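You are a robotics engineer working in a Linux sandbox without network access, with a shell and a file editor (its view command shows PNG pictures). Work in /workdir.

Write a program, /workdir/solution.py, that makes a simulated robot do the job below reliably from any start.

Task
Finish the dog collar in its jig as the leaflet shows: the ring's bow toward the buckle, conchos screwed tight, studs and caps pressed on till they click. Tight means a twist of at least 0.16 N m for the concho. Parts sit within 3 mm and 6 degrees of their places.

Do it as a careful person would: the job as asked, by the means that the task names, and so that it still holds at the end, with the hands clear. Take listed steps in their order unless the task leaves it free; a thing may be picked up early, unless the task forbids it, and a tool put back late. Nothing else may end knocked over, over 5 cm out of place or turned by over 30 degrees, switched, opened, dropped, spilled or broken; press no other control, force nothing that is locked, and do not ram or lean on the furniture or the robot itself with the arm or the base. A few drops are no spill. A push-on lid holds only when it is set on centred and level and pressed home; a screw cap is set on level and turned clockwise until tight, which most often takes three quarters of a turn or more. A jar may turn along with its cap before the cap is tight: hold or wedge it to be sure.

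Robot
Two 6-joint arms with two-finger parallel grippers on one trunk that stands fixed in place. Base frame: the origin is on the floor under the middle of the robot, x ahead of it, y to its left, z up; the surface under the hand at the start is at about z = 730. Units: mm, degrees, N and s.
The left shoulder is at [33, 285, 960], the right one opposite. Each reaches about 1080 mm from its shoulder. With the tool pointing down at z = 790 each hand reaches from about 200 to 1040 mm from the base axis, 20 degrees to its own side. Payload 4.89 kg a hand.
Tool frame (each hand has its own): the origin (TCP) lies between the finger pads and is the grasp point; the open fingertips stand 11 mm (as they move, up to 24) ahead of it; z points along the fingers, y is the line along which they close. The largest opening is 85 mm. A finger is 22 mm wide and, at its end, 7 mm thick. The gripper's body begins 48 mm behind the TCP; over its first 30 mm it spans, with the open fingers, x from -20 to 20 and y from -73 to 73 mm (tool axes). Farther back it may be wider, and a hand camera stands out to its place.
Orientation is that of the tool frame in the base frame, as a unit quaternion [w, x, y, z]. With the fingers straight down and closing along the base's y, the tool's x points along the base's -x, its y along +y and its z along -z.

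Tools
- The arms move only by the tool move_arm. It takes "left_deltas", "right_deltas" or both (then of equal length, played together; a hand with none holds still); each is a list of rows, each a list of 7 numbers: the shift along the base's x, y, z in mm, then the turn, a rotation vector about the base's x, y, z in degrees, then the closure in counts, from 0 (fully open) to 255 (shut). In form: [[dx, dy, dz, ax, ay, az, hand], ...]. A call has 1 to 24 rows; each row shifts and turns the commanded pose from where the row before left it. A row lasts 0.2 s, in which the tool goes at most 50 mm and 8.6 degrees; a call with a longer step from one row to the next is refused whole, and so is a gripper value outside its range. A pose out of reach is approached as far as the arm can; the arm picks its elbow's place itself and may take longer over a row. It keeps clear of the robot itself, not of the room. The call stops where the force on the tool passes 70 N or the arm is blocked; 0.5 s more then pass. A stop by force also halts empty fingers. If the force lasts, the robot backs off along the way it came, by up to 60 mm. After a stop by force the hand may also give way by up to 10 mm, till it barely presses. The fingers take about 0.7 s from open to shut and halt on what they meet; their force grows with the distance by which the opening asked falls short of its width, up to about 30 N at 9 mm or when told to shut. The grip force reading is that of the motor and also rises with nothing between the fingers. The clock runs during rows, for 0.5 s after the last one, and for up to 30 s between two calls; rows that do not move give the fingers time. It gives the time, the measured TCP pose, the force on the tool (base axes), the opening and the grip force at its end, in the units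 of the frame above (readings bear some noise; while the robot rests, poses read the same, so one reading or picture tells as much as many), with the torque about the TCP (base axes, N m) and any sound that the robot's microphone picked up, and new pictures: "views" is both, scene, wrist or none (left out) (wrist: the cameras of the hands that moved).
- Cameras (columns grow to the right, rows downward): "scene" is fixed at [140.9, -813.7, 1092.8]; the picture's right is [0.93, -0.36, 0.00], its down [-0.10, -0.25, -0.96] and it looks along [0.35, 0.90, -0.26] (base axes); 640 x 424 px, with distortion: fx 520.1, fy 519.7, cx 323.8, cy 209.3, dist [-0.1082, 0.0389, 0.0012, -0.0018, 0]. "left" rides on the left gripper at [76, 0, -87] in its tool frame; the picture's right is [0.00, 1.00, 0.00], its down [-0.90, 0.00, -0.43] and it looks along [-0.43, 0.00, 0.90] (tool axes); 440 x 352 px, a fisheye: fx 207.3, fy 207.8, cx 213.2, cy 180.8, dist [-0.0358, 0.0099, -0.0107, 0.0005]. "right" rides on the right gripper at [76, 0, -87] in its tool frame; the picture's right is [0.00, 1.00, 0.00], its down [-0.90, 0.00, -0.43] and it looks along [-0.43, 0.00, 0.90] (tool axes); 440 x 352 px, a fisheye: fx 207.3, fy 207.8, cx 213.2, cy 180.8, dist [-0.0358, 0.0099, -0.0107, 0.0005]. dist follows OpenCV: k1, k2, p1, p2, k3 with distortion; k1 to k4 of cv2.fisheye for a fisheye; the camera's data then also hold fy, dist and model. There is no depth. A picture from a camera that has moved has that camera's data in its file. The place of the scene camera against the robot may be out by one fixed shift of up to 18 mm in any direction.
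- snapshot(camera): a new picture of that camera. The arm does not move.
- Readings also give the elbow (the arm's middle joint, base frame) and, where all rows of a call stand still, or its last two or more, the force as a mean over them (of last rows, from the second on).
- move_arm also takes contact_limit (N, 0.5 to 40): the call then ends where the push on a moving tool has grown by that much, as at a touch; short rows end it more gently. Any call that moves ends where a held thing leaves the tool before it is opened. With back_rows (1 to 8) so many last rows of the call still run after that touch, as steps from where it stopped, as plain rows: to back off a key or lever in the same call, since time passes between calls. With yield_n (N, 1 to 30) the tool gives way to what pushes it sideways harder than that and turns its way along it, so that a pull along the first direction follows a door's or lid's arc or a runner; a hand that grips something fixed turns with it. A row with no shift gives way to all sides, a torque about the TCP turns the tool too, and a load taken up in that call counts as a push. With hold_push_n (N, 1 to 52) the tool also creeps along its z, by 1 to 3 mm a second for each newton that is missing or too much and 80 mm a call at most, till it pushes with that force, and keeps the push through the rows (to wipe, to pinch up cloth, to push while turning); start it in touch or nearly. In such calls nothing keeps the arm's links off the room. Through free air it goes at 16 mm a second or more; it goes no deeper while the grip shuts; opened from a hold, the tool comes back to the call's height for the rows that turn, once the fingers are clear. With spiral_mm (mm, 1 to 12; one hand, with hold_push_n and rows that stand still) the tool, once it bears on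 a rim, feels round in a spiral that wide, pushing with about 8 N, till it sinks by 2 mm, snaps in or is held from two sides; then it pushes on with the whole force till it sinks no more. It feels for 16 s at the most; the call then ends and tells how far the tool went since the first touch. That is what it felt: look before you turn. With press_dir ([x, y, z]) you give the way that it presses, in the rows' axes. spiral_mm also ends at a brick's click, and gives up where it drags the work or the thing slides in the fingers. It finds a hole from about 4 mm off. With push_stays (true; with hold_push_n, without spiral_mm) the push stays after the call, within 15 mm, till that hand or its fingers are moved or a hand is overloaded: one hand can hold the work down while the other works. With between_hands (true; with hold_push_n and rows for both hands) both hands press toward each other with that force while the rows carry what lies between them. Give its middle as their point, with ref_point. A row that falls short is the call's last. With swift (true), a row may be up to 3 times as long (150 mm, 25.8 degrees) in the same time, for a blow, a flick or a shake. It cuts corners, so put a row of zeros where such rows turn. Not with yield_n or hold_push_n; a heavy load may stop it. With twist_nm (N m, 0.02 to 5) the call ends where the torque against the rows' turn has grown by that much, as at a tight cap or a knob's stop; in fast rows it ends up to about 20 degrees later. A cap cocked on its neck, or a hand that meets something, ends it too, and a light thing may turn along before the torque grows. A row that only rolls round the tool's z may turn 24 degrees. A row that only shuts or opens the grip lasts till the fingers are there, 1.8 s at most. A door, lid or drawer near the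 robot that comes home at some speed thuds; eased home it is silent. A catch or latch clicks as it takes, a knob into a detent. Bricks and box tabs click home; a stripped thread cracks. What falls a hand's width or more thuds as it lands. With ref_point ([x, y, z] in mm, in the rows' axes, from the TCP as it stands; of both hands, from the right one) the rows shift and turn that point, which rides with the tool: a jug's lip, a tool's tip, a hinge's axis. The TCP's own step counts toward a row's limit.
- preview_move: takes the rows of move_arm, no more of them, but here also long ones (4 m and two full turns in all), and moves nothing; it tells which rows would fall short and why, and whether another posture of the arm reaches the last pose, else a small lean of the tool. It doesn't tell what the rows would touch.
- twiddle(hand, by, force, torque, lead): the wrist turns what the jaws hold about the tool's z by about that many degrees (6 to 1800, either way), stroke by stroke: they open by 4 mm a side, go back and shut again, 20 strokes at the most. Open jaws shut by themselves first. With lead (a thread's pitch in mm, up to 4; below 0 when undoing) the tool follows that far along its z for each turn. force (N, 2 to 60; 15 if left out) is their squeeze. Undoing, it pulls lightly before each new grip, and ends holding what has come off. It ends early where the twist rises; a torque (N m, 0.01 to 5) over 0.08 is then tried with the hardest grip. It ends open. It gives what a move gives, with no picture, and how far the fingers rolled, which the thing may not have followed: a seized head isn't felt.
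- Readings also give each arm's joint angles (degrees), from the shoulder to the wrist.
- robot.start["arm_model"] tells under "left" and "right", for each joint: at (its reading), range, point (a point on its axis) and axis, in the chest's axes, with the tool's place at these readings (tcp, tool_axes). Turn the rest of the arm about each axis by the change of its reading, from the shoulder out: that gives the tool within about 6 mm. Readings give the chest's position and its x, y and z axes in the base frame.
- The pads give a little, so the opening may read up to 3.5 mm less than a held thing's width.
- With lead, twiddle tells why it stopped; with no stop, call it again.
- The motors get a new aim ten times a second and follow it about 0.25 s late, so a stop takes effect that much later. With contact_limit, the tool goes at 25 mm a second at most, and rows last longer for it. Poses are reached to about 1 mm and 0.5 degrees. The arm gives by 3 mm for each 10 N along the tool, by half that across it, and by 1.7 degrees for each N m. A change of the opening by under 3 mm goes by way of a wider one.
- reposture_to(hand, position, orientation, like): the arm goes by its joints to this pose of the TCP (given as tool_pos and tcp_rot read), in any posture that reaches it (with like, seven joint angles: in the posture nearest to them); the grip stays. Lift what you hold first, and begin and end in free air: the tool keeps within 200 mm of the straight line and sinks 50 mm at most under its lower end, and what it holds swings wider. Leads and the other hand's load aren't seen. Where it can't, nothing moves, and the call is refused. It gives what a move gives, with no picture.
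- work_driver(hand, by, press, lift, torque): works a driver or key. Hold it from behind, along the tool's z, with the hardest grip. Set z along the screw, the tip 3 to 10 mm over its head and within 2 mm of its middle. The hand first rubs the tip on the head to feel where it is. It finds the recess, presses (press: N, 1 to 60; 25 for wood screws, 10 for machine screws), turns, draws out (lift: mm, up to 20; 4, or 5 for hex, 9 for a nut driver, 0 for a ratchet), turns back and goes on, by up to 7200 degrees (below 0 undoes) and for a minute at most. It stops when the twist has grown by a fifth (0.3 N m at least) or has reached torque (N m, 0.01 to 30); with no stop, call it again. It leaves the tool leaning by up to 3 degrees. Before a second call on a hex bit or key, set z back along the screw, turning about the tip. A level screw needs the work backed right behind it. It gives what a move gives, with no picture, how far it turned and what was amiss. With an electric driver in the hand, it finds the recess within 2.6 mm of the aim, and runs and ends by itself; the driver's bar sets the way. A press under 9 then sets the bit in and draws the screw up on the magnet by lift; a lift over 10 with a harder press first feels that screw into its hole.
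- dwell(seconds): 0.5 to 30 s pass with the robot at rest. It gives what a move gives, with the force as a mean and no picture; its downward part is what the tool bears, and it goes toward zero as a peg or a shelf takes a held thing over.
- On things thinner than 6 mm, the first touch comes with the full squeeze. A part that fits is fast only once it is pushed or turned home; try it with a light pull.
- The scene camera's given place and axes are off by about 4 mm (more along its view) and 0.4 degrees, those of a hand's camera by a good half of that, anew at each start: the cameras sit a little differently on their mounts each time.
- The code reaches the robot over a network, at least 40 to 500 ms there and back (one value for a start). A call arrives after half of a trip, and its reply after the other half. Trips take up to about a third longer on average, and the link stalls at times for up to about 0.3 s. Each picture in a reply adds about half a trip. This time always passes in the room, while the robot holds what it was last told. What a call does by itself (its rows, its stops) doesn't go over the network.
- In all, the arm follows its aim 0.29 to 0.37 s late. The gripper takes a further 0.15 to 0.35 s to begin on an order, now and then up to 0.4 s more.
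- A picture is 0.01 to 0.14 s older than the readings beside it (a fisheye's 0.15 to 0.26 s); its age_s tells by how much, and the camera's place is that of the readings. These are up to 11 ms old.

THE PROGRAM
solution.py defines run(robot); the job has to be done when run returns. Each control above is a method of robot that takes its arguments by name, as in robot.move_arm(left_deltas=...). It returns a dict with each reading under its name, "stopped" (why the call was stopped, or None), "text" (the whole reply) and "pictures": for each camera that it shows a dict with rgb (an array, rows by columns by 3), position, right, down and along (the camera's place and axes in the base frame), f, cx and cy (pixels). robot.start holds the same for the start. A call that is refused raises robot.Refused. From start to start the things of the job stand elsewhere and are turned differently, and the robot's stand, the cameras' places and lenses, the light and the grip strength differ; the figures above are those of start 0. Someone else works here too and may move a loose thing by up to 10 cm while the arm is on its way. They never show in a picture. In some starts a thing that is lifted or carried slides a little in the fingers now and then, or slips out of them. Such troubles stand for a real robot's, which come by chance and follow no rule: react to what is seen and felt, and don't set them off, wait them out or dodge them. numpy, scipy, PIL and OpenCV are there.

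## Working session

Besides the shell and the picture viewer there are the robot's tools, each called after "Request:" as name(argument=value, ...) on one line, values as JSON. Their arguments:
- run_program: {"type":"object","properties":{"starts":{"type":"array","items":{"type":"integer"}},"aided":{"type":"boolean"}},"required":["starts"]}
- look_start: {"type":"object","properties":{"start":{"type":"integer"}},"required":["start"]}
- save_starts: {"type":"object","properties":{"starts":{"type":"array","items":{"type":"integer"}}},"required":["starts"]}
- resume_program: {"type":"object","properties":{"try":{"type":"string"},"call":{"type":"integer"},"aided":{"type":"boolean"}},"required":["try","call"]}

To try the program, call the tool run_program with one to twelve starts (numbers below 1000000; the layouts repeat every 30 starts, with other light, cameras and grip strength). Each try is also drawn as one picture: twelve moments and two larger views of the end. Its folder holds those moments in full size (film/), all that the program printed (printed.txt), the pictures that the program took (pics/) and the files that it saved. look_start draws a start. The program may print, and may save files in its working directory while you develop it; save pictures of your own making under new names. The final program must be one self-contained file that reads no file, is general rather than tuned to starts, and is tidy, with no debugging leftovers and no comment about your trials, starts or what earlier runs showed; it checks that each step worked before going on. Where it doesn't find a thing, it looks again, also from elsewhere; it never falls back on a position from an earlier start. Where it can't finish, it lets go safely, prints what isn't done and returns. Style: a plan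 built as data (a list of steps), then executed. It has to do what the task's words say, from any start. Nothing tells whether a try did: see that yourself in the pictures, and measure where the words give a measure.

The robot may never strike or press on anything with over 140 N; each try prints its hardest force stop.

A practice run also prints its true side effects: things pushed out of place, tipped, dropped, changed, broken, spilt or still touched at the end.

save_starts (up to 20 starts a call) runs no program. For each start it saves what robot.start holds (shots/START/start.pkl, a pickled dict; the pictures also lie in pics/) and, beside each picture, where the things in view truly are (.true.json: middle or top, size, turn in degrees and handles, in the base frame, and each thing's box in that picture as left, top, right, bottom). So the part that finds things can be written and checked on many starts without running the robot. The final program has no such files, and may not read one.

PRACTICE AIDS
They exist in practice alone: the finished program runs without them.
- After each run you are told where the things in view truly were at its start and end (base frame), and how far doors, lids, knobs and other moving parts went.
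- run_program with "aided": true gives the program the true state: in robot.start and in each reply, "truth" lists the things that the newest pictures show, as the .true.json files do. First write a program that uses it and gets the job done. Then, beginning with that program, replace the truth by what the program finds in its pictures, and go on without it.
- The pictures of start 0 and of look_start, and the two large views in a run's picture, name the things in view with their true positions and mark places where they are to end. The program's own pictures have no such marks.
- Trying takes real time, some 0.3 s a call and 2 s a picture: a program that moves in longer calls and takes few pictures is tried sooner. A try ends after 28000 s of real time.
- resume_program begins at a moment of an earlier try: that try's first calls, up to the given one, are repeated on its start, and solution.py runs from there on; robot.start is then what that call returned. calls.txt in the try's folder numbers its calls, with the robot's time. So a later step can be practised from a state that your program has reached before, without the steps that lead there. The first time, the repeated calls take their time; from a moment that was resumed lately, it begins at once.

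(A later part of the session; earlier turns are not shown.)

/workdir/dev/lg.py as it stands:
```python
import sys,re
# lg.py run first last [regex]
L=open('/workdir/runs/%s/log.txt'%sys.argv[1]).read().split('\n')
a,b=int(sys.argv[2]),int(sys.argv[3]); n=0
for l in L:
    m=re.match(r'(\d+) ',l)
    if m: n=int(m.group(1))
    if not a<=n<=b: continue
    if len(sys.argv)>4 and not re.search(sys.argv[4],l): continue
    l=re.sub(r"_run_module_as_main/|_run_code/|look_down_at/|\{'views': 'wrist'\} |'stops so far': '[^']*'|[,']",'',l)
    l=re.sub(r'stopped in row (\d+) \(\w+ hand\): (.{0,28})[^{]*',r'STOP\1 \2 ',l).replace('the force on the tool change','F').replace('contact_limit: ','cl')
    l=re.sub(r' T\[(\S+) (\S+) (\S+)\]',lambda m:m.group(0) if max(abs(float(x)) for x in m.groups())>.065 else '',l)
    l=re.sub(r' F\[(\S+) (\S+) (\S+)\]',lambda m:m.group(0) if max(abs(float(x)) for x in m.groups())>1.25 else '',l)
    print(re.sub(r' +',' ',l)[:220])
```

Request:
run_program(starts=[129,130,137,140,146,152,165,173])

```text
start 129: the program ran to its end; ended at 747 s after 228 calls; force stops 0; side effects: none; picture: runs/022_start129/film.png
truly, at the start (base frame, mm): dee ring middle [390.0, 181.0, 755.0], turned -90.0 degrees; ring keeper middle [320.0, 176.0, 757.0], turned -90.0 degrees; leather rosette middle [390.0, -104.0, 754.0], turned -90.0 degrees; leather rosette middle [390.0, -174.0, 754.0], turned -90.0 degrees; leather rosette middle [390.0, -244.0, 754.0], turned -90.0 degrees; rivet cap middle [390.0, 106.0, 757.0], turned -90.0 degrees; rivet cap middle [320.0, 106.0, 757.0], turned -90.0 degrees; cone stud middle [390.0, 36.0, 759.0], turned -90.0 degrees; cone stud middle [320.0, 36.0, 759.0], turned -90.0 degrees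; cone stud middle [390.0, -34.0, 759.0], turned -90.0 degrees; cone stud middle [320.0, -34.0, 759.0], turned -90.0 degrees; concho middle [320.0, -104.0, 758.0], turned -90.0 degrees; concho middle [320.0, -174.0, 758.0], turned -90.0 degrees; concho middle [320.0, -244.0, 758.0], turned -90.0 degrees; turquoise stud middle [390.0, -314.0, 758.0], turned -90.0 degrees; turquoise stud middle [320.0, -314.0, 758.0], turned -90.0 degrees
truly, at the end (base frame, mm): dee ring middle [485.0, 123.0, 764.0], turned -92.0 degrees; ring keeper middle [486.0, 106.0, 765.0], turned -90.0 degrees; leather rosette middle [485.0, -4.0, 763.0], turned -90.0 degrees; leather rosette middle [486.0, -103.0, 763.0], turned -90.0 degrees; leather rosette middle [486.0, -204.0, 763.0], turned -90.0 degrees; rivet cap middle [485.0, 122.0, 769.0], turned -91.0 degrees; rivet cap middle [485.0, 91.0, 769.0], turned -90.0 degrees; cone stud middle [485.0, -68.0, 768.0], turned -90.0 degrees; cone stud middle [485.0, 60.0, 768.0], turned -90.0 degrees; cone stud middle [485.0, -140.0, 768.0], turned -89.0 degrees; cone stud middle [486.0, -268.0, 768.0], turned -89.0 degrees; concho middle [485.0, -4.0, 770.0], turned -122.0 degrees; concho middle [485.0, -104.0, 770.0], turned -108.0 degrees; concho middle [485.0, -204.0, 770.0], turned -118.0 degrees; turquoise stud middle [485.0, 32.0, 767.0], turned -90.0 degrees; turquoise stud middle [485.0, -40.0, 767.0], turned -90.0 degrees
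The collar is finished.

start 130: the program ran to its end; ended at 715 s after 223 calls; force stops 0; side effects: none; picture: runs/022_start130/film.png
truly, at the start (base frame, mm): dee ring middle [340.0, 381.0, 755.0], turned -90.0 degrees; ring keeper middle [270.0, 376.0, 757.0], turned -90.0 degrees; leather rosette middle [340.0, 96.0, 754.0], turned -90.0 degrees; leather rosette middle [340.0, 26.0, 754.0], turned -90.0 degrees; leather rosette middle [340.0, -44.0, 754.0], turned -90.0 degrees; rivet cap middle [340.0, 306.0, 757.0], turned -90.0 degrees; rivet cap middle [270.0, 306.0, 757.0], turned -90.0 degrees; cone stud middle [340.0, 236.0, 759.0], turned -90.0 degrees; cone stud middle [270.0, 236.0, 759.0], turned -90.0 degrees; cone stud middle [340.0, 166.0, 759.0], turned -90.0 degrees; cone stud middle [270.0, 166.0, 759.0], turned -90.0 degrees; concho middle [270.0, 96.0, 758.0], turned -90.0 degrees; concho middle [270.0, 26.0, 758.0], turned -90.0 degrees; concho middle [270.0, -44.0, 758.0], turned -90.0 degrees; turquoise stud middle [340.0, -114.0, 758.0], turned -90.0 degrees; turquoise stud middle [270.0, -114.0, 758.0], turned -90.0 degrees
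truly, at the end (base frame, mm): dee ring middle [436.0, 323.0, 764.0], turned -91.0 degrees; ring keeper middle [436.0, 307.0, 765.0], turned -90.0 degrees; leather rosette middle [436.0, 197.0, 763.0], turned -90.0 degrees; leather rosette middle [435.0, 97.0, 763.0], turned -90.0 degrees; leather rosette middle [435.0, -3.0, 763.0], turned -90.0 degrees; rivet cap middle [436.0, 322.0, 769.0], turned -90.0 degrees; rivet cap middle [436.0, 291.0, 769.0], turned -90.0 degrees; cone stud middle [436.0, 261.0, 768.0], turned -90.0 degrees; cone stud middle [435.0, 133.0, 768.0], turned -91.0 degrees; cone stud middle [435.0, 61.0, 768.0], turned -90.0 degrees; cone stud middle [435.0, -67.0, 768.0], turned -90.0 degrees; concho middle [435.0, 197.0, 770.0], turned -110.0 degrees; concho middle [435.0, 97.0, 770.0], turned -109.0 degrees; concho middle [435.0, -3.0, 770.0], turned -108.0 degrees; turquoise stud middle [435.0, 161.0, 767.0], turned -90.0 degrees; turquoise stud middle [435.0, 233.0, 767.0], turned -90.0 degrees
The collar is finished.

start 137: the program ran to its end; ended at 670 s after 206 calls; force stops 0; side effects: none; picture: runs/022_start137/film.png
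truly, at the start (base frame, mm): dee ring middle [340.0, 331.0, 755.0], turned -90.0 degrees; ring keeper middle [270.0, 326.0, 757.0], turned -90.0 degrees; leather rosette middle [340.0, 46.0, 754.0], turned -90.0 degrees; leather rosette middle [340.0, -24.0, 754.0], turned -90.0 degrees; leather rosette middle [340.0, -94.0, 754.0], turned -90.0 degrees; rivet cap middle [340.0, 256.0, 757.0], turned -90.0 degrees; rivet cap middle [270.0, 256.0, 757.0], turned -90.0 degrees; cone stud middle [340.0, 186.0, 759.0], turned -90.0 degrees; cone stud middle [270.0, 186.0, 759.0], turned -90.0 degrees; cone stud middle [340.0, 116.0, 759.0], turned -90.0 degrees; cone stud middle [270.0, 116.0, 759.0], turned -90.0 degrees; concho middle [270.0, 46.0, 758.0], turned -90.0 degrees; concho middle [270.0, -24.0, 758.0], turned -90.0 degrees; concho middle [270.0, -94.0, 758.0], turned -90.0 degrees; turquoise stud middle [340.0, -164.0, 758.0], turned -90.0 degrees; turquoise stud middle [270.0, -164.0, 758.0], turned -90.0 degrees
truly, at the end (base frame, mm): dee ring middle [436.0, 272.0, 764.0], turned -91.0 degrees; ring keeper middle [436.0, 256.0, 765.0], turned -90.0 degrees; leather rosette middle [436.0, 147.0, 763.0], turned -90.0 degrees; leather rosette middle [436.0, 47.0, 763.0], turned -90.0 degrees; leather rosette middle [340.0, -94.0, 754.0], turned -90.0 degrees; cone stud middle [340.0, 186.0, 759.0], turned -90.0 degrees; cone stud middle [270.0, 186.0, 759.0], turned -90.0 degrees; cone stud middle [340.0, 116.0, 759.0], turned -90.0 degrees; cone stud middle [270.0, 116.0, 759.0], turned -90.0 degrees; concho middle [270.0, 46.0, 758.0], turned -90.0 degrees; concho middle [270.0, -24.0, 758.0], turned -90.0 degrees; concho middle [270.0, -94.0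, 758.0], turned -90.0 degrees; turquoise stud middle [340.0, -164.0, 758.0], turned -90.0 degrees; turquoise stud middle [270.0, -164.0, 758.0], turned -90.0 degrees; turquoise stud middle [340.0, -234.0, 758.0], turned -90.0 degrees; turquoise stud middle [270.0, -234.0, 758.0], turned -90.0 degrees
keeper at +210 mm: the keeper is not where it was seen
rivet cap at +225.5 mm: the rivet cap is not where it was seen
rivet cap at +194.5 mm: the rivet cap is not where it was seen
rivet cap at +194.5 mm: the rivet cap is not where it was seen
rivet cap at +194.5 mm: the rivet cap is not where it was seen
rosette at -100 mm: the rosette is not where it was seen
rosette at -100 mm: the rosette is not where it was seen
rosette at -100 mm: the rosette is not where it was seen
rosette at -100 mm: the rosette is not where it was seen
rosette at -100 mm: the rosette is not where it was seen
rosette at -100 mm: the rosette is not where it was seen
rosette at -100 mm: the rosette is not where it was seen
Stopped: gave up on the rosette at -100 mm. Not done: rosette at -100 mm, concho at +100 mm, concho at +0 mm, concho at -100 mm, cone at +164 mm, cone at +36 mm, cone at -36 mm, cone at -164 mm, stone at +136 mm, stone at +64 mm, stone at -64 mm, stone at -136 mm

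start 140: the program ran to its end; ended at 735 s after 255 calls; force stops 0; side effects: none; picture: runs/022_start140/film.png
truly, at the start (base frame, mm): dee ring middle [340.0, 231.0, 755.0], turned -90.0 degrees; ring keeper middle [270.0, 226.0, 757.0], turned -90.0 degrees; leather rosette middle [340.0, -54.0, 754.0], turned -90.0 degrees; leather rosette middle [340.0, -124.0, 754.0], turned -90.0 degrees; leather rosette middle [340.0, -194.0, 754.0], turned -90.0 degrees; rivet cap middle [340.0, 156.0, 757.0], turned -90.0 degrees; rivet cap middle [270.0, 156.0, 757.0], turned -90.0 degrees; cone stud middle [340.0, 86.0, 759.0], turned -90.0 degrees; cone stud middle [270.0, 86.0, 759.0], turned -90.0 degrees; cone stud middle [340.0, 16.0, 759.0], turned -90.0 degrees; cone stud middle [270.0, 16.0, 759.0], turned -90.0 degrees; concho middle [270.0, -54.0, 758.0], turned -90.0 degrees; concho middle [270.0, -124.0, 758.0], turned -90.0 degrees; concho middle [270.0, -194.0, 758.0], turned -90.0 degrees; turquoise stud middle [340.0, -264.0, 758.0], turned -90.0 degrees; turquoise stud middle [270.0, -264.0, 758.0], turned -90.0 degrees
truly, at the end (base frame, mm): dee ring middle [436.0, 168.0, 764.0], turned -92.0 degrees; ring keeper middle [435.0, 151.0, 765.0], turned -90.0 degrees; leather rosette middle [435.0, 40.0, 763.0], turned -90.0 degrees; leather rosette middle [435.0, -60.0, 763.0], turned -90.0 degrees; leather rosette middle [435.0, -160.0, 763.0], turned -89.0 degrees; rivet cap middle [435.0, 135.0, 769.0], turned -90.0 degrees; rivet cap middle [435.0, 166.0, 769.0], turned -90.0 degrees; cone stud middle [435.0, -223.0, 768.0], turned -90.0 degrees; cone stud middle [435.0, 105.0, 768.0], turned -90.0 degrees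; cone stud middle [435.0, -95.0, 768.0], turned -90.0 degrees; cone stud middle [435.0, -23.0, 768.0], turned -90.0 degrees; concho middle [435.0, 41.0, 770.0], turned -112.0 degrees; concho middle [435.0, -59.0, 770.0], turned -112.0 degrees; concho middle [435.0, -159.0, 770.0], turned -113.0 degrees; turquoise stud middle [435.0, 77.0, 767.0], turned -90.0 degrees; turquoise stud middle [435.0, 5.0, 767.0], turned -90.0 degrees
concho at +0 mm: the concho slipped out of the fingers
cone at -164 mm: the cone is not where it was seen
The collar is finished.

start 146: the program ran to its end; ended at 569 s after 194 calls; force stops 0; side effects: none; picture: runs/022_start146/film.png
truly, at the start (base frame, mm): dee ring middle [440.0, 231.0, 755.0], turned -90.0 degrees; ring keeper middle [370.0, 226.0, 757.0], turned -90.0 degrees; leather rosette middle [440.0, -54.0, 754.0], turned -90.0 degrees; leather rosette middle [440.0, -124.0, 754.0], turned -90.0 degrees; leather rosette middle [440.0, -194.0, 754.0], turned -90.0 degrees; rivet cap middle [440.0, 156.0, 757.0], turned -90.0 degrees; rivet cap middle [370.0, 156.0, 757.0], turned -90.0 degrees; cone stud middle [440.0, 86.0, 759.0], turned -90.0 degrees; cone stud middle [370.0, 86.0, 759.0], turned -90.0 degrees; cone stud middle [440.0, 16.0, 759.0], turned -90.0 degrees; cone stud middle [370.0, 16.0, 759.0], turned -90.0 degrees; concho middle [370.0, -54.0, 758.0], turned -90.0 degrees; concho middle [370.0, -124.0, 758.0], turned -90.0 degrees; concho middle [370.0, -194.0, 758.0], turned -90.0 degrees; turquoise stud middle [440.0, -264.0, 758.0], turned -90.0 degrees; turquoise stud middle [370.0, -264.0, 758.0], turned -90.0 degrees
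truly, at the end (base frame, mm): dee ring middle [536.0, 172.0, 764.0], turned -91.0 degrees; ring keeper middle [535.0, 156.0, 765.0], turned -90.0 degrees; leather rosette middle [535.0, 46.0, 763.0], turned -90.0 degrees; leather rosette middle [536.0, -54.0, 763.0], turned -90.0 degrees; leather rosette middle [536.0, -154.0, 763.0], turned -90.0 degrees; rivet cap middle [535.0, 140.0, 769.0], turned -90.0 degrees; rivet cap middle [535.0, 171.0, 769.0], turned -90.0 degrees; cone stud middle [535.0, -18.0, 768.0], turned -89.0 degrees; cone stud middle [535.0, 110.0, 768.0], turned -90.0 degrees; cone stud middle [535.0, -218.0, 768.0], turned -90.0 degrees; cone stud middle [535.0, -90.0, 768.0], turned -90.0 degrees; concho middle [535.0, 46.0, 770.0], turned -106.0 degrees; concho middle [535.0, -54.0, 770.0], turned -106.0 degrees; concho middle [535.0, -154.0, 770.0], turned -106.0 degrees; turquoise stud middle [535.0, 10.0, 767.0], turned -90.0 degrees; turquoise stud middle [535.0, 82.0, 767.0], turned -90.0 degrees
The collar is finished.

start 152: the program ran to its end; ended at 755 s after 236 calls; force stops 0; side effects: none; picture: runs/022_start152/film.png
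truly, at the start (base frame, mm): dee ring middle [340.0, 281.0, 755.0], turned -90.0 degrees; ring keeper middle [270.0, 276.0, 757.0], turned -90.0 degrees; leather rosette middle [340.0, -4.0, 754.0], turned -90.0 degrees; leather rosette middle [340.0, -74.0, 754.0], turned -90.0 degrees; leather rosette middle [340.0, -144.0, 754.0], turned -90.0 degrees; rivet cap middle [340.0, 206.0, 757.0], turned -90.0 degrees; rivet cap middle [270.0, 206.0, 757.0], turned -90.0 degrees; cone stud middle [340.0, 136.0, 759.0], turned -90.0 degrees; cone stud middle [270.0, 136.0, 759.0], turned -90.0 degrees; cone stud middle [340.0, 66.0, 759.0], turned -90.0 degrees; cone stud middle [270.0, 66.0, 759.0], turned -90.0 degrees; concho middle [270.0, -4.0, 758.0], turned -90.0 degrees; concho middle [270.0, -74.0, 758.0], turned -90.0 degrees; concho middle [270.0, -144.0, 758.0], turned -90.0 degrees; turquoise stud middle [340.0, -214.0, 758.0], turned -90.0 degrees; turquoise stud middle [270.0, -214.0, 758.0], turned -90.0 degrees
truly, at the end (base frame, mm): dee ring middle [434.0, 224.0, 764.0], turned -92.0 degrees; ring keeper middle [435.0, 207.0, 765.0], turned -90.0 degrees; leather rosette middle [435.0, 98.0, 763.0], turned -90.0 degrees; leather rosette middle [434.0, -3.0, 763.0], turned -91.0 degrees; leather rosette middle [435.0, -103.0, 763.0], turned -90.0 degrees; rivet cap middle [435.0, 192.0, 769.0], turned -90.0 degrees; rivet cap middle [435.0, 223.0, 769.0], turned -90.0 degrees; cone stud middle [435.0, 161.0, 768.0], turned -90.0 degrees; cone stud middle [435.0, 33.0, 768.0], turned -90.0 degrees; cone stud middle [435.0, -167.0, 768.0], turned -90.0 degrees; cone stud middle [435.0, -39.0, 768.0], turned -89.0 degrees; concho middle [435.0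, 97.0, 770.0], turned -114.0 degrees; concho middle [435.0, -3.0, 770.0], turned -115.0 degrees; concho middle [435.0, -103.0, 770.0], turned -114.0 degrees; turquoise stud middle [435.0, 133.0, 767.0], turned -90.0 degrees; turquoise stud middle [435.0, -67.0, 767.0], turned -90.0 degrees
The collar is finished.

start 165: the program ran to its end; ended at 711 s after 231 calls; force stops 0; side effects: none; picture: runs/022_start165/film.png
truly, at the start (base frame, mm): dee ring middle [390.0, 281.0, 755.0], turned -90.0 degrees; ring keeper middle [320.0, 276.0, 757.0], turned -90.0 degrees; leather rosette middle [390.0, -4.0, 754.0], turned -90.0 degrees; leather rosette middle [390.0, -74.0, 754.0], turned -90.0 degrees; leather rosette middle [390.0, -144.0, 754.0], turned -90.0 degrees; rivet cap middle [390.0, 206.0, 757.0], turned -90.0 degrees; rivet cap middle [320.0, 206.0, 757.0], turned -90.0 degrees; cone stud middle [390.0, 136.0, 759.0], turned -90.0 degrees; cone stud middle [320.0, 136.0, 759.0], turned -90.0 degrees; cone stud middle [390.0, 66.0, 759.0], turned -90.0 degrees; cone stud middle [320.0, 66.0, 759.0], turned -90.0 degrees; concho middle [320.0, -4.0, 758.0], turned -90.0 degrees; concho middle [320.0, -74.0, 758.0], turned -90.0 degrees; concho middle [320.0, -144.0, 758.0], turned -90.0 degrees; turquoise stud middle [390.0, -214.0, 758.0], turned -90.0 degrees; turquoise stud middle [320.0, -214.0, 758.0], turned -90.0 degrees
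truly, at the end (base frame, mm): dee ring middle [484.0, 222.0, 764.0], turned -92.0 degrees; ring keeper middle [486.0, 206.0, 765.0], turned -90.0 degrees; leather rosette middle [485.0, 96.0, 763.0], turned -90.0 degrees; leather rosette middle [485.0, -3.0, 763.0], turned -89.0 degrees; leather rosette middle [485.0, -104.0, 763.0], turned -91.0 degrees; rivet cap middle [485.0, 222.0, 769.0], turned -90.0 degrees; rivet cap middle [485.0, 191.0, 769.0], turned -90.0 degrees; cone stud middle [485.0, 32.0, 768.0], turned -89.0 degrees; cone stud middle [485.0, 160.0, 768.0], turned -89.0 degrees; cone stud middle [485.0, -40.0, 768.0], turned -90.0 degrees; cone stud middle [485.0, -168.0, 768.0], turned -90.0 degrees; concho middle [485.0, 96.0, 770.0], turned -112.0 degrees; concho middle [485.0, -4.0, 770.0], turned -112.0 degrees; concho middle [485.0, -104.0, 770.0], turned -170.0 degrees; turquoise stud middle [485.0, 132.0, 767.0], turned -91.0 degrees; turquoise stud middle [485.0, 60.0, 767.0], turned -90.0 degrees
The collar is finished.

start 173: the program ran to its end; ended at 683 s after 219 calls; force stops 0; side effects: none; picture: runs/022_start173/film.png
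truly, at the start (base frame, mm): dee ring middle [440.0, 281.0, 755.0], turned -90.0 degrees; ring keeper middle [370.0, 276.0, 757.0], turned -90.0 degrees; leather rosette middle [440.0, -4.0, 754.0], turned -90.0 degrees; leather rosette middle [440.0, -74.0, 754.0], turned -90.0 degrees; leather rosette middle [440.0, -144.0, 754.0], turned -90.0 degrees; rivet cap middle [440.0, 206.0, 757.0], turned -90.0 degrees; rivet cap middle [370.0, 206.0, 757.0], turned -90.0 degrees; cone stud middle [440.0, 136.0, 759.0], turned -90.0 degrees; cone stud middle [370.0, 136.0, 759.0], turned -90.0 degrees; cone stud middle [440.0, 66.0, 759.0], turned -90.0 degrees; cone stud middle [370.0, 66.0, 759.0], turned -90.0 degrees; concho middle [370.0, -4.0, 758.0], turned -90.0 degrees; concho middle [370.0, -74.0, 758.0], turned -90.0 degrees; concho middle [370.0, -144.0, 758.0], turned -90.0 degrees; turquoise stud middle [440.0, -214.0, 758.0], turned -90.0 degrees; turquoise stud middle [370.0, -214.0, 758.0], turned -90.0 degrees
truly, at the end (base frame, mm): dee ring middle [535.0, 220.0, 764.0], turned -91.0 degrees; ring keeper middle [535.0, 204.0, 765.0], turned -89.0 degrees; leather rosette middle [536.0, 95.0, 763.0], turned -90.0 degrees; leather rosette middle [535.0, -6.0, 763.0], turned -90.0 degrees; leather rosette middle [536.0, -105.0, 763.0], turned -91.0 degrees; rivet cap middle [536.0, 189.0, 769.0], turned -90.0 degrees; rivet cap middle [536.0, 220.0, 769.0], turned -90.0 degrees; cone stud middle [536.0, 31.0, 768.0], turned -90.0 degrees; cone stud middle [536.0, 159.0, 768.0], turned -90.0 degrees; cone stud middle [536.0, -41.0, 768.0], turned -90.0 degrees; cone stud middle [536.0, -169.0, 768.0], turned -90.0 degrees; concho middle [536.0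, 95.0, 770.0], turned -101.0 degrees; concho middle [536.0, -5.0, 770.0], turned -102.0 degrees; concho middle [536.0, -105.0, 770.0], turned -101.0 degrees; turquoise stud middle [536.0, 59.0, 767.0], turned -90.0 degrees; turquoise stud middle [536.0, 131.0, 767.0], turned -90.0 degrees
The collar is finished.
```

```bash
cd /workdir; grep -m2 "calibrate \[" runs/022_start137/log.txt | cut -c1-200; python3 dev/lg.py 022_start137 17 36 | cut -c1-170; python3 dev/lg.py 022_start137 120 140 | cut -c1-170
```

```text
  # calibrate [[5.41 2.35 3.00 -0.06 0.02 0.02] 744.97 0.12]
17 66.9 l bring/set_on/settle n2 p[435.6 265.8 793.4] e[-90.1 0.2 0.0] j6 93 F[1.5 0.9 -1.1] w33.3 
18 69.5 l bring/set_on/feel_down n8 {cl5} p[435.8 266.0 786.0] e[-90.1 0.2 0.0] j6 93 w33.3 
 # lowered 2.56 [-0.35 -0.04]
19 73.8 l locate_place/look n14 p[437.1 179.8 813.8] e[-90.1 0.2 0.0] j6 105 w41.7 PIC9
 # fit_strap <434.92 46.01 761.77 h89.8>
20 76.2 l locate_place/look n3 p[436.1 179.6 814.0] e[-90.1 0.2 0.0] j6 105 w41.7 PIC10
 # fit_strap <435.72 46.06 761.77 h90.0>
21 78.8 l locate_place/look n4 p[436.3 184.8 812.8] e[-90.1 0.2 0.0] j6 104 w41.7 PIC11
 # fit_strap <435.76 46.25 761.77 h90.0>
 # pinpoint <435.82 255.67 761.77 h88.7>
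 # ring [-0.58 -0.06] 0.70 1.35
 # STEP keeper at +210 mm
22 81.7 l locate_place/look n4 p[434.9 179.8 813.9] e[-90.1 0.2 0.0] j6 105 w41.7 PIC12
 # fit_strap <435.92 46.00 761.77 h90.0>
23 86.1 l locate/look n12 p[270.2 248.3 815.3] e[-90.1 0.2 0.0] j6 100 w41.7 PIC13
 # pinpoint <270.60 326.13 752.97 h90.2>
24 88.0 l locate/look n3 p[271.2 250.7 815.5] e[-90.1 0.2 0.0] j6 99 w41.7 PIC14
 # pinpoint <270.44 326.23 752.97 h90.2>
25 90.0 l locate/look n3 p[271.1 250.7 815.5] e[-90.1 0.2 0.0] j6 99 w41.7 PIC15
 # pinpoint <270.43 326.31 752.97 h90.0>
 # TROUBLE the keeper is not where it was seen
26 91.9 l take_up_again/clear_hand n1 p[271.1 250.7 815.5] e[-90.1 0.2 0.0] j6 99 w50.8 
27 95.4 l take_up_again/look n12 p[435.5 182.0 814.8] e[-90.1 0.2 0.0] j6 105 w50.8 PIC16
28 99.0 l take_up_again/survey/set_wrist n12 p[379.8 439.5 920.9] e[-90.1 0.2 0.0] j6 62 w50.8 
29 103.8 l take_up_again/survey/set_wrist nreposture_to {hand: left} p[439.6 200.0 1020.1] e[-89.8 0.2 -0.1] j6 -78 w50.8 
30 107.4 l take_up_again/survey/look n13 p[390.5 193.3 859.7] e[-0.0 0.2 0.5] j6 15 w50.8 PIC17
31 111.5 l take_up_again/survey/look n14 p[391.0 -105.6 859.7] e[-0.0 0.2 0.5] j6 45 w50.8 PIC18
 # parts 28 [concho<271.00 -24.37 752.97 h90.0> 1.00 concho<271.00 -94.37 752.97 h90.0> 0.99 concho<271.00 45.63 752.97 h90.0> 0.99 stone<341.00 -164.37 752.97 h90.0> 0.9
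32 117.0 l bring/take_over/set_wrist n14 p[440.6 199.4 1019.3] e[-90.2 -0.2 -0.1] j6 -78 w50.8 
33 121.8 l bring/take_over/set_wrist nreposture_to {hand: left} p[379.7 440.1 920.0] e[-89.8 -0.0 -0.2] j6 62 w50.8 
34 125.7 l locate_place/look n14 p[436.0 180.8 815.0] e[-89.8 -0.0 -0.2] j6 105 w50.8 PIC19
 # fit_strap <435.05 46.27 761.77 h89.8>
35 129.9 l locate/look n12 p[269.3 248.7 814.8] e[-90.3 -0.1 0.2] j6 99 w50.8 PIC20
 # pinpoint <270.68 326.07 752.97 h90.1>
36 131.9 l locate/look n3 p[269.4 248.8 816.0] e[-90.5 -0.1 0.2] j6 99 w50.8 PIC21
 # pinpoint <270.63 326.08 752.97 h90.1>
120 401.3 l locate_place/look n16 p[433.4 71.2 814.6] e[-90.3 -0.1 0.2] j6 118 w20.8 PIC61
 # fit_strap <436.08 47.10 761.77 h90.0>
121 405.4 l locate/look n10 p[340.5 -27.2 815.1] e[-90.3 -0.1 0.2] j6 133 w20.8 PIC62
 # pinpoint <340.66 46.21 752.97 h90.0>
122 408.6 l bring/pick/feel_down n10 p[340.3 45.9 784.1] e[-90.3 -0.1 0.2] j6 126 w43.7 
123 410.7 l bring/pick/feel_down n5 {cl4} p[340.5 46.7 774.5] e[-90.3 -0.1 0.2] j6 126 w43.7 
124 412.3 l bring/pick n1 p[340.5 46.7 774.6] e[-90.3 -0.1 0.2] j6 126 w33.1 
 # origin [-0.58 0.13 21.62]
125 416.5 l bring/set_on/settle n16 p[436.0 149.0 793.7] e[-90.3 -0.1 0.2] j6 109 w33.1 
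126 417.9 l bring/set_on/settle n2 p[435.4 147.0 792.8] e[-90.3 -0.1 0.2] j6 109 w33.1 
127 419.3 l bring/set_on/settle n2 p[436.5 147.2 792.9] e[-90.3 -0.1 0.2] j6 109 w33.1 
128 421.6 l bring/set_on/feel_down n8 {cl5} p[436.2 147.8 789.8] e[-90.3 -0.0 0.3] j6 109 w33.1 STOP7 F {STOP7 "the force on the tool chang 
 # lowered 6.40 [0.24 -0.11]
 # pushed 6.40
129 423.6 l bring/set_on/feel_down n5 {cl11} p[435.9 147.0 785.5] e[-90.3 -0.1 0.2] j6 109 w33.1 
130 427.4 l locate_place/look n12 p[436.4 70.7 814.4] e[-90.3 -0.1 0.2] j6 118 w41.6 PIC63
 # fit_strap <436.20 46.80 761.77 h90.0>
131 429.8 l locate_place/look n3 p[436.4 70.7 814.4] e[-90.3 -0.1 0.2] j6 118 w41.6 PIC64
 # fit_strap <436.62 46.60 761.77 h90.2>
132 432.4 l locate_place/look n4 p[437.0 75.0 814.4] e[-89.8 -0.1 0.2] j6 118 w41.6 PIC65
 # fit_strap <436.44 47.17 761.77 h90.0>
 # pinpoint <436.52 146.85 761.77 h90.0>
 # check 0.79 [-0.33 -0.08] 0.00
 # STEP rosette at +0 mm
133 436.2 l locate_place/look n9 p[436.0 -29.4 815.0] e[-89.8 -0.1 0.2] j6 127 w41.6 PIC66
 # fit_strap <436.12 46.91 761.77 h90.0>
134 441.9 l locate/look n19 p[339.4 51.7 813.6] e[90.0 -0.1 -0.2] j6 -54 w41.6 PIC67
 # pinpoint <340.10 -23.54 752.97 h90.0>
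135 447.2 l locate/look n20 p[339.8 -98.3 815.0] e[-90.3 -0.1 0.2] j6 138 w41.6 PIC68
 # pinpoint <340.74 -23.87 752.97 h90.0>
136 450.5 l bring/pick/feel_down n10 p[340.8 -25.2 782.6] e[-90.3 -0.0 0.2] j6 133 w43.7 
137 452.3 l bring/pick/feel_down n4 {cl4} p[340.3 -22.8 773.9] e[-90.3 -0.0 0.2] j6 133 w43.7 
138 453.9 l bring/pick n1 p[340.3 -22.9 774.1] e[-90.3 -0.0 0.2] j6 133 w33.2 
 # origin [-1.03 0.45 21.12]
139 458.1 l bring/set_on/settle n16 p[435.4 47.7 793.1] e[-90.3 -0.0 0.2] j6 120 w33.2 
140 459.5 l bring/set_on/settle n2 p[436.5 47.9 793.0] e[-90.3 -0.0 0.2] j6 120 w33.2 
```

```bash
cd /workdir; awk '/# STEP/{on=($0~"concho at -100")} on' runs/022_start165/log.txt | sed -E "s/\{'stops so far.*//; s/stopped in row ([0-9]+) \(\w+ hand\): (.{0,60}).*/STOP\1 \2/" | cut -c1-230; grep "fit_strap" runs/022_start140/log.txt | tr -d '\n' | sed 's/  # fit_strap//g'
```

```text
  # STEP concho at -100 mm
129 377.6 l locate_place/look_down_at/look n20 {'views': 'wrist'} p[484.1, -180.6, 814.7] e[-89.5, 0.0, 0.2] j6 -45 F[0.16, -0.15, 0.03] T[0.0, 0.0, 0.0] w34.3   PIC30
  # fit_strap <485.94 -3.44 761.47 h90.0>
130 381.6 l locate/look_down_at/look n11 {'views': 'wrist'} p[320.9, -219.2, 814.5] e[-89.5, 0.0, 0.2] j6 -33 F[0.13, 0.09, -0.07] T[-0.04, 0.04, 0.01] w34.3   PIC31
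  # pinpoint <321.03 -143.53 752.67 h90.0>
131 384.6 l bring/pick/feel_down n10  p[321.5, -143.6, 790.7] e[-89.5, 0.0, 0.2] j6 -37 F[0.0, 0.3, 0.3] T[-0.01, 0.0, 0.02] w36.0   
132 386.6 l bring/pick/feel_down n6 {'contact_limit': 4} p[321.7, -144.0, 777.1] e[-89.5, 0.0, 0.2] j6 -37 F[0.3, -0.8, 0.2] T[-0.01, 0.01, 0.0] w36.0   
133 388.3 l _run_code/bring/pick n1  p[321.0, -144.1, 777.0] e[-89.5, 0.1, 0.1] j6 -37 F[-1.43, -0.22, 0.08] T[-0.01, 0.06, 0.01] w24.7   
  # origin [0.53 0.07 24.33]
134 392.6 l bring/set_on/settle n17  p[485.1, -104.1, 796.4] e[-89.5, 0.0, 0.2] j6 -50 F[0.2, 0.8, 0.0] T[0.01, 0.03, 0.03] w24.7   
135 393.8 l bring/set_on/settle n2  p[486.3, -103.9, 796.3] e[-89.5, 0.0, 0.2] j6 -50 F[1.1, 0.5, -0.3] T[0.01, -0.01, -0.02] w24.7   
136 396.0 l bring/set_on/feel_down n9 {'contact_limit': 5} p[485.7, -104.2, 791.1] e[-89.5, 0.2, -0.0] j6 -50 F[-2.1, 0.6, -2.9] T[-0.05, 0.09, -0.04] w24.7 STOP7 the force on the tool changed by as much as was asked; the c
  # lowered 5.30 [-0.23 0.32]
137 400.3 l screw_tight/grip_concho/settle n15  p[486.0, -103.7, 790.1] e[125.7, 0.1, 0.1] j6 165 F[0.9, -0.8, 0.6] T[-0.01, -0.02, 0.01] w35.0   
138 401.9 l _run_code/screw_tight/grip_concho n1  p[485.9, -103.8, 790.2] e[125.6, 0.2, -0.0] j6 165 F[-0.42, -0.23, 0.0] T[0.0, 0.06, 0.02] w24.9   
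139 405.5 l _run_module_as_main/_run_code/screw_tight n14 {'twist_nm': 0.15} p[485.5, -103.6, 789.7] e[160.8, 0.1, -0.1] j6 -160 F[0.4, 0.8, 0.2] T[-0.19, 0.07, 0.01] w24.9   
140 410.4 l screw_tight/grip_concho/settle n17  p[486.0, -103.6, 790.3] e[125.5, 0.1, 0.1] j6 165 F[0.2, -1.5, -0.9] T[-0.03, 0.02, -0.01] w35.2   
141 411.9 l _run_code/screw_tight/grip_concho n1  p[485.8, -103.8, 790.5] e[125.5, 0.2, -0.0] j6 165 F[-0.48, -0.51, 0.06] T[-0.02, 0.02, 0.01] w24.9   
142 415.5 l _run_module_as_main/_run_code/screw_tight n14 {'twist_nm': 0.15} p[485.8, -103.7, 790.3] e[160.9, -0.1, -0.2] j6 -160 F[-0.4, 0.2, 0.6] T[-0.05, 0.08, 0.04] w24.9   
143 420.2 l screw_tight/grip_concho/settle n17  p[486.0, -103.8, 790.4] e[125.4, 0.1, 0.1] j6 165 F[0.6, 0.8, 0.0] T[0.01, 0.02, 0.0] w35.5   
144 421.9 l _run_code/screw_tight/grip_concho n1  p[485.9, -104.0, 790.6] e[125.3, 0.1, 0.1] j6 165 F[-0.34, -0.04, 0.2] T[0.02, -0.01, 0.02] w24.8   
145 425.5 l _run_module_as_main/_run_code/screw_tight n14 {'twist_nm': 0.15} p[486.0, -104.0, 789.9] e[160.2, 0.1, -0.1] j6 -160 F[0.0, -1.3, -1.1] T[-0.01, 0.02, 0.01] w24.8   
146 430.2 l screw_tight/grip_concho/settle n17  p[485.9, -104.2, 790.3] e[125.5, 0.1, 0.1] j6 165 F[0.2, 0.4, -0.2] T[-0.02, -0.01, -0.01] w34.7   
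147 431.8 l _run_code/screw_tight/grip_concho n1  p[485.9, -104.2, 790.4] e[125.4, 0.1, 0.1] j6 165 F[0.06, -0.14, 0.01] T[-0.02, -0.02, 0.02] w25.0   
148 434.2 l _run_module_as_main/_run_code/screw_tight n14 {'twist_nm': 0.15} p[486.0, -103.5, 790.1] e[-36.8, -0.0, 0.1] j6 3 F[1.3, 0.1, -0.2] T[0.0, 0.02, -0.13] w25.0 STOP9 the torque grew by the amount asked; the commanded pos
149 438.5 l _run_module_as_main/_run_code/screw_tight n15 {'twist_nm': 0.32} p[485.9, -103.3, 790.0] e[-54.1, 0.1, -0.1] j6 -15 F[0.5, 0.1, 0.8] T[-0.03, 0.01, -0.17] w25.0 STOP9 the torque grew by the amount asked; the commanded 
150 443.4 l _run_module_as_main/_run_code/screw_tight n12 {'twist_nm': 0.49} p[485.1, -103.6, 790.4] e[-89.5, -0.1, -0.1] j6 -50 F[0.3, -0.6, 0.6] T[-0.04, 0.0, 0.1] w25.5   
 <435.40 -53.84 761.49 h89.8> <435.62 -53.74 761.49 h89.8> <434.85 -53.64 761.49 h89.6> <436.39 -54.06 761.49 h90.0> <436.49 -53.82 761.49 h90.0> <435.21 -54.06 761.49 h89.6> <436.38 -54.06 761.49 h89.8> <436.36 -54.10 761.49 h90.0> <436.33 -53.90 761.49 h89.8> <436.66 -54.21 761.49 h90.0> <437.26 -54.15 761.49 h89.8> <436.70 -54.27 761.49 h90.0> <436.46 -54.12 761.49 h89.8> <436.47 -53.35 761.49 h90.0> <436.44 -53.73 761.49 h89.8> <434.61 -55.92 761.49 h90.0> <434.13 -58.56 761.49 h89.8> <433.78 -59.11 761.49 h89.8> <434.52 -59.02 761.49 h89.6> <433.36 -58.97 761.49 h90.2> <434.18 -58.79 761.49 h90.0> <433.19 -59.04 761.49 h89.6> <434.30 -58.77 761.49 h90.0> <434.17 -60.40 761.49 h89.8> <433.80 -59.86 761.49 h90.0>
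```

```bash
cd /workdir; cat > dev/sc.py <<'E'
import re,sys,glob
for f in sorted(sum((glob.glob('/workdir/runs/%s*/log.txt'%a) for a in sys.argv[1:]),[])):
    out=[];j=None
    for l in open(f):
        if '# STEP concho' in l: out.append('\n   '); tot=0
        m=re.search(r'# lowered (\S+)',l)
        if m and out and 'cone' not in cur and 'concho' in cur: out.append('lo'+m.group(1))
        m2=re.search(r'# STEP (.*)',l)
        if m2: cur=m2.group(1)
        m=re.search(r' j6 (\S+) F\[.*?\] T\[\S+ \S+ (\S+)\] w(\S+)',l)
        if m:
            side=1 if l.split()[2]=='l' else -1
            if 'twist_nm' in l:
                d=side*(j-float(m.group(1))); tot+=d
                if 'stopped' in l or tot>990: out.append('%d%s(lim %.2f, T%s w%s)'%(tot,'S' if 'stopped' in l else '',float(re.search(r"twist_nm': (?:np.float64\()?([0-9.]+)",l).group(1)),m.group(2),m.group(3)))
            j=float(m.group(1))
            if 'crack' in l: out.append('CRACK')
    print(f.split('/')[-2],' '.join(out))
E
python3 dev/sc.py 022 020_start60 020_start51; python3 dev/lg.py 022_start140 0 400 'STEP|TROUBLE|fit_strap|# felt' | grep -A12 "STEP concho at -100" | cut -c1-80
```

```text
020_start51 
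    lo4.40 1072S(lim 0.15, T-0.15 w24.9) 1090S(lim 0.34, T-0.2 w24.9) 1106S(lim 0.52, T-0.01 w25.3) 
    lo4.50 1076S(lim 0.15, T-0.08 w25.3) 1112S(lim 0.27, T-0.29 w24.9) 1146(lim 0.61, T0.35 w26.0) 
    lo4.70 1087S(lim 0.15, T-0.15 w24.7) 1107S(lim 0.34, T-0.2 w24.7) 1123S(lim 0.52, T-0.03 w24.7)
020_start60 
    lo4.70 1095S(lim 0.15, T-0.18 w24.6) 1140(lim 0.37, T0.01 w25.1) 1147S(lim 0.15, T-0.15 w26.2) 1191(lim 0.34, T0.04 w25.8) 1222S(lim 0.15, T-0.02 w25.6) 1223S(lim 0.21, T-0.04 w25.6) 1259(lim 0.36, T0.21 w25.6) 
    lo4.40 1080S(lim 0.15, T-0.14 w24.7) 1124(lim 0.33, T0.04 w25.4) 1146S(lim 0.15, T0.0 w25.8) 1146S(lim 0.19, T-0.05 w25.8) 1182(lim 0.37, T0.23 w25.8) 
    lo4.50 1075S(lim 0.15, T-0.19 w25.1) 1119(lim 0.38, T0.05 w25.1) 1131S(lim 0.15, T0.08 w25.2) 1130S(lim 0.11, T-0.02 w25.2) 1165(lim 0.34, T0.2 w24.9)
022_start129 
    lo5.01 1089S(lim 0.15, T-0.13 w24.8) 1103S(lim 0.32, T-0.26 w24.8) 1125S(lim 0.58, T-0.02 w25.2) 
    lo4.70 1080S(lim 0.15, T-0.16 w24.6) 1098S(lim 0.35, T-0.05 w24.6) 1102S(lim 0.37, T-0.25 w24.6) 
    lo6.70 1074S(lim 0.15, T-0.03 w24.6) 1099S(lim 0.22, T-0.21 w24.6) 1128S(lim 0.53, T-0.06 w25.6)
022_start130 
    lo4.30 1078S(lim 0.15, T-0.11 w25.9) 1120(lim 0.30, T0.25 w24.6) 1122S(lim 0.15, T-0.28 w24.8) 1166(lim 0.47, T0.25 w24.8) 1177S(lim 0.15, T-0.06 w24.8) 1178S(lim 0.25, T-0.09 w24.8) 1213(lim 0.41, T0.25 w24.8) 
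    lo4.30 1095S(lim 0.15, T-0.22 w25.0) 1139(lim 0.41, T0.1 w25.4) 1140S(lim 0.15, T0.03 w25.4) 1140S(lim 0.16, T0.03 w25.4) 1140S(lim 0.29, T0.04 w25.4) 
    lo4.60 1086S(lim 0.15, T-0.17 w24.7) 1106S(lim 0.36, T-0.07 w24.7) 1109S(lim 0.39, T-0.01 w25.3)
022_start137 
022_start140 
    lo4.50 1090S(lim 0.15, T-0.15 w24.7) 1109S(lim 0.34, T-0.12 w24.7) 1117S(lim 0.44, T-0.1 w25.3) 
    lo5.96 1078S(lim 0.15, T-0.14 w25.1) 1098S(lim 0.33, T-0.14 w25.1) 1133(lim 0.46, T0.13 w25.7) 
    lo5.00 1078S(lim 0.15, T-0.09 w25.4) 1114S(lim 0.28, T-0.18 w24.8) 1149(lim 0.50, T0.19 w25.9)
022_start146 
    lo4.60 1094S(lim 0.15, T-0.17 w24.6) 1115S(lim 0.36, T-0.04 w24.6) 1117S(lim 0.36, T0.04 w25.2) 
    lo4.50 1086S(lim 0.15, T-0.17 w24.7) 1107S(lim 0.36, T0.0 w24.7) 1108S(lim 0.32, T0.01 w25.2) 
    lo4.60 1074S(lim 0.15, T-0.11 w24.9) 1095S(lim 0.30, T-0.12 w24.9) 1130(lim 0.44, T-0.02 w25.3)
022_start152 
    lo7.50 lo5.80 1078S(lim 0.15, T0.01 w24.7) 1093S(lim 0.18, T-0.15 w24.7) 1123S(lim 0.47, T-0.01 w25.2) 
    lo5.10 1079S(lim 0.15, T-0.12 w24.8) 1100S(lim 0.31, T-0.17 w24.8) 1115S(lim 0.49, T-0.06 w24.9) 
    lo7.10 lo4.60 1078S(lim 0.15, T-0.15 w24.8) 1096S(lim 0.34, T-0.14 w24.8) 1106S(lim 0.46, T-0.08 w24.8)
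022_start165 
    lo4.80 1086S(lim 0.15, T-0.09 w24.8) 1109S(lim 0.28, T-0.17 w24.8) 1144(lim 0.49, T0.15 w26.0) 
    lo7.40 lo7.10 lo7.10 lo5.70 1086S(lim 0.15, T-0.15 w24.6) 1106S(lim 0.34, T-0.14 w24.6) 1141(lim 0.46, T0.06 w25.5) 
    lo5.30 1137S(lim 0.15, T-0.13 w25.0) 1155S(lim 0.32, T-0.17 w25.0) 1190(lim 0.49, T0.1 w25.5)
022_start173 
    lo4.20 1098S(lim 0.15, T-0.16 w24.9) 1142(lim 0.35, T-0.04 w25.3) 1147S(lim 0.15, T-0.04 w26.0) 1173S(lim 0.23, T-0.05 w24.9) 1208(lim 0.37, T0.18 w24.9) 
    lo5.50 1088S(lim 0.15, T-0.19 w24.7) 1131(lim 0.38, T0.03 w25.3) 1160S(lim 0.15, T0.03 w25.5) 1158S(lim 0.16, T-0.02 w25.1) 1193(lim 0.34, T0.24 w25.1) 
    lo4.50 1083S(lim 0.15, T-0.14 w24.8) 1127(lim 0.33, T0.0 w25.2) 1150S(lim 0.15, T0.02 w25.4) 1146S(lim 0.17, T-0.01 w25.1) 1181(lim 0.33, T0.23 w25.1)
 # STEP concho at -100 mm
 # fit_strap <434.61 -55.92 761.49 h90.0>
 # STEP cone at +164 mm
 # fit_strap <434.13 -58.56 761.49 h89.8>
 # STEP cone at +36 mm
 # fit_strap <433.78 -59.11 761.49 h89.8>
 # STEP cone at -36 mm
 # fit_strap <434.52 -59.02 761.49 h89.6>
 # STEP cone at -164 mm
 # fit_strap <433.36 -58.97 761.49 h90.2>
 # TROUBLE the cone is not where it was seen
 # fit_strap <434.18 -58.79 761.49 h90.0>
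 # STEP stone at +136 mm
```

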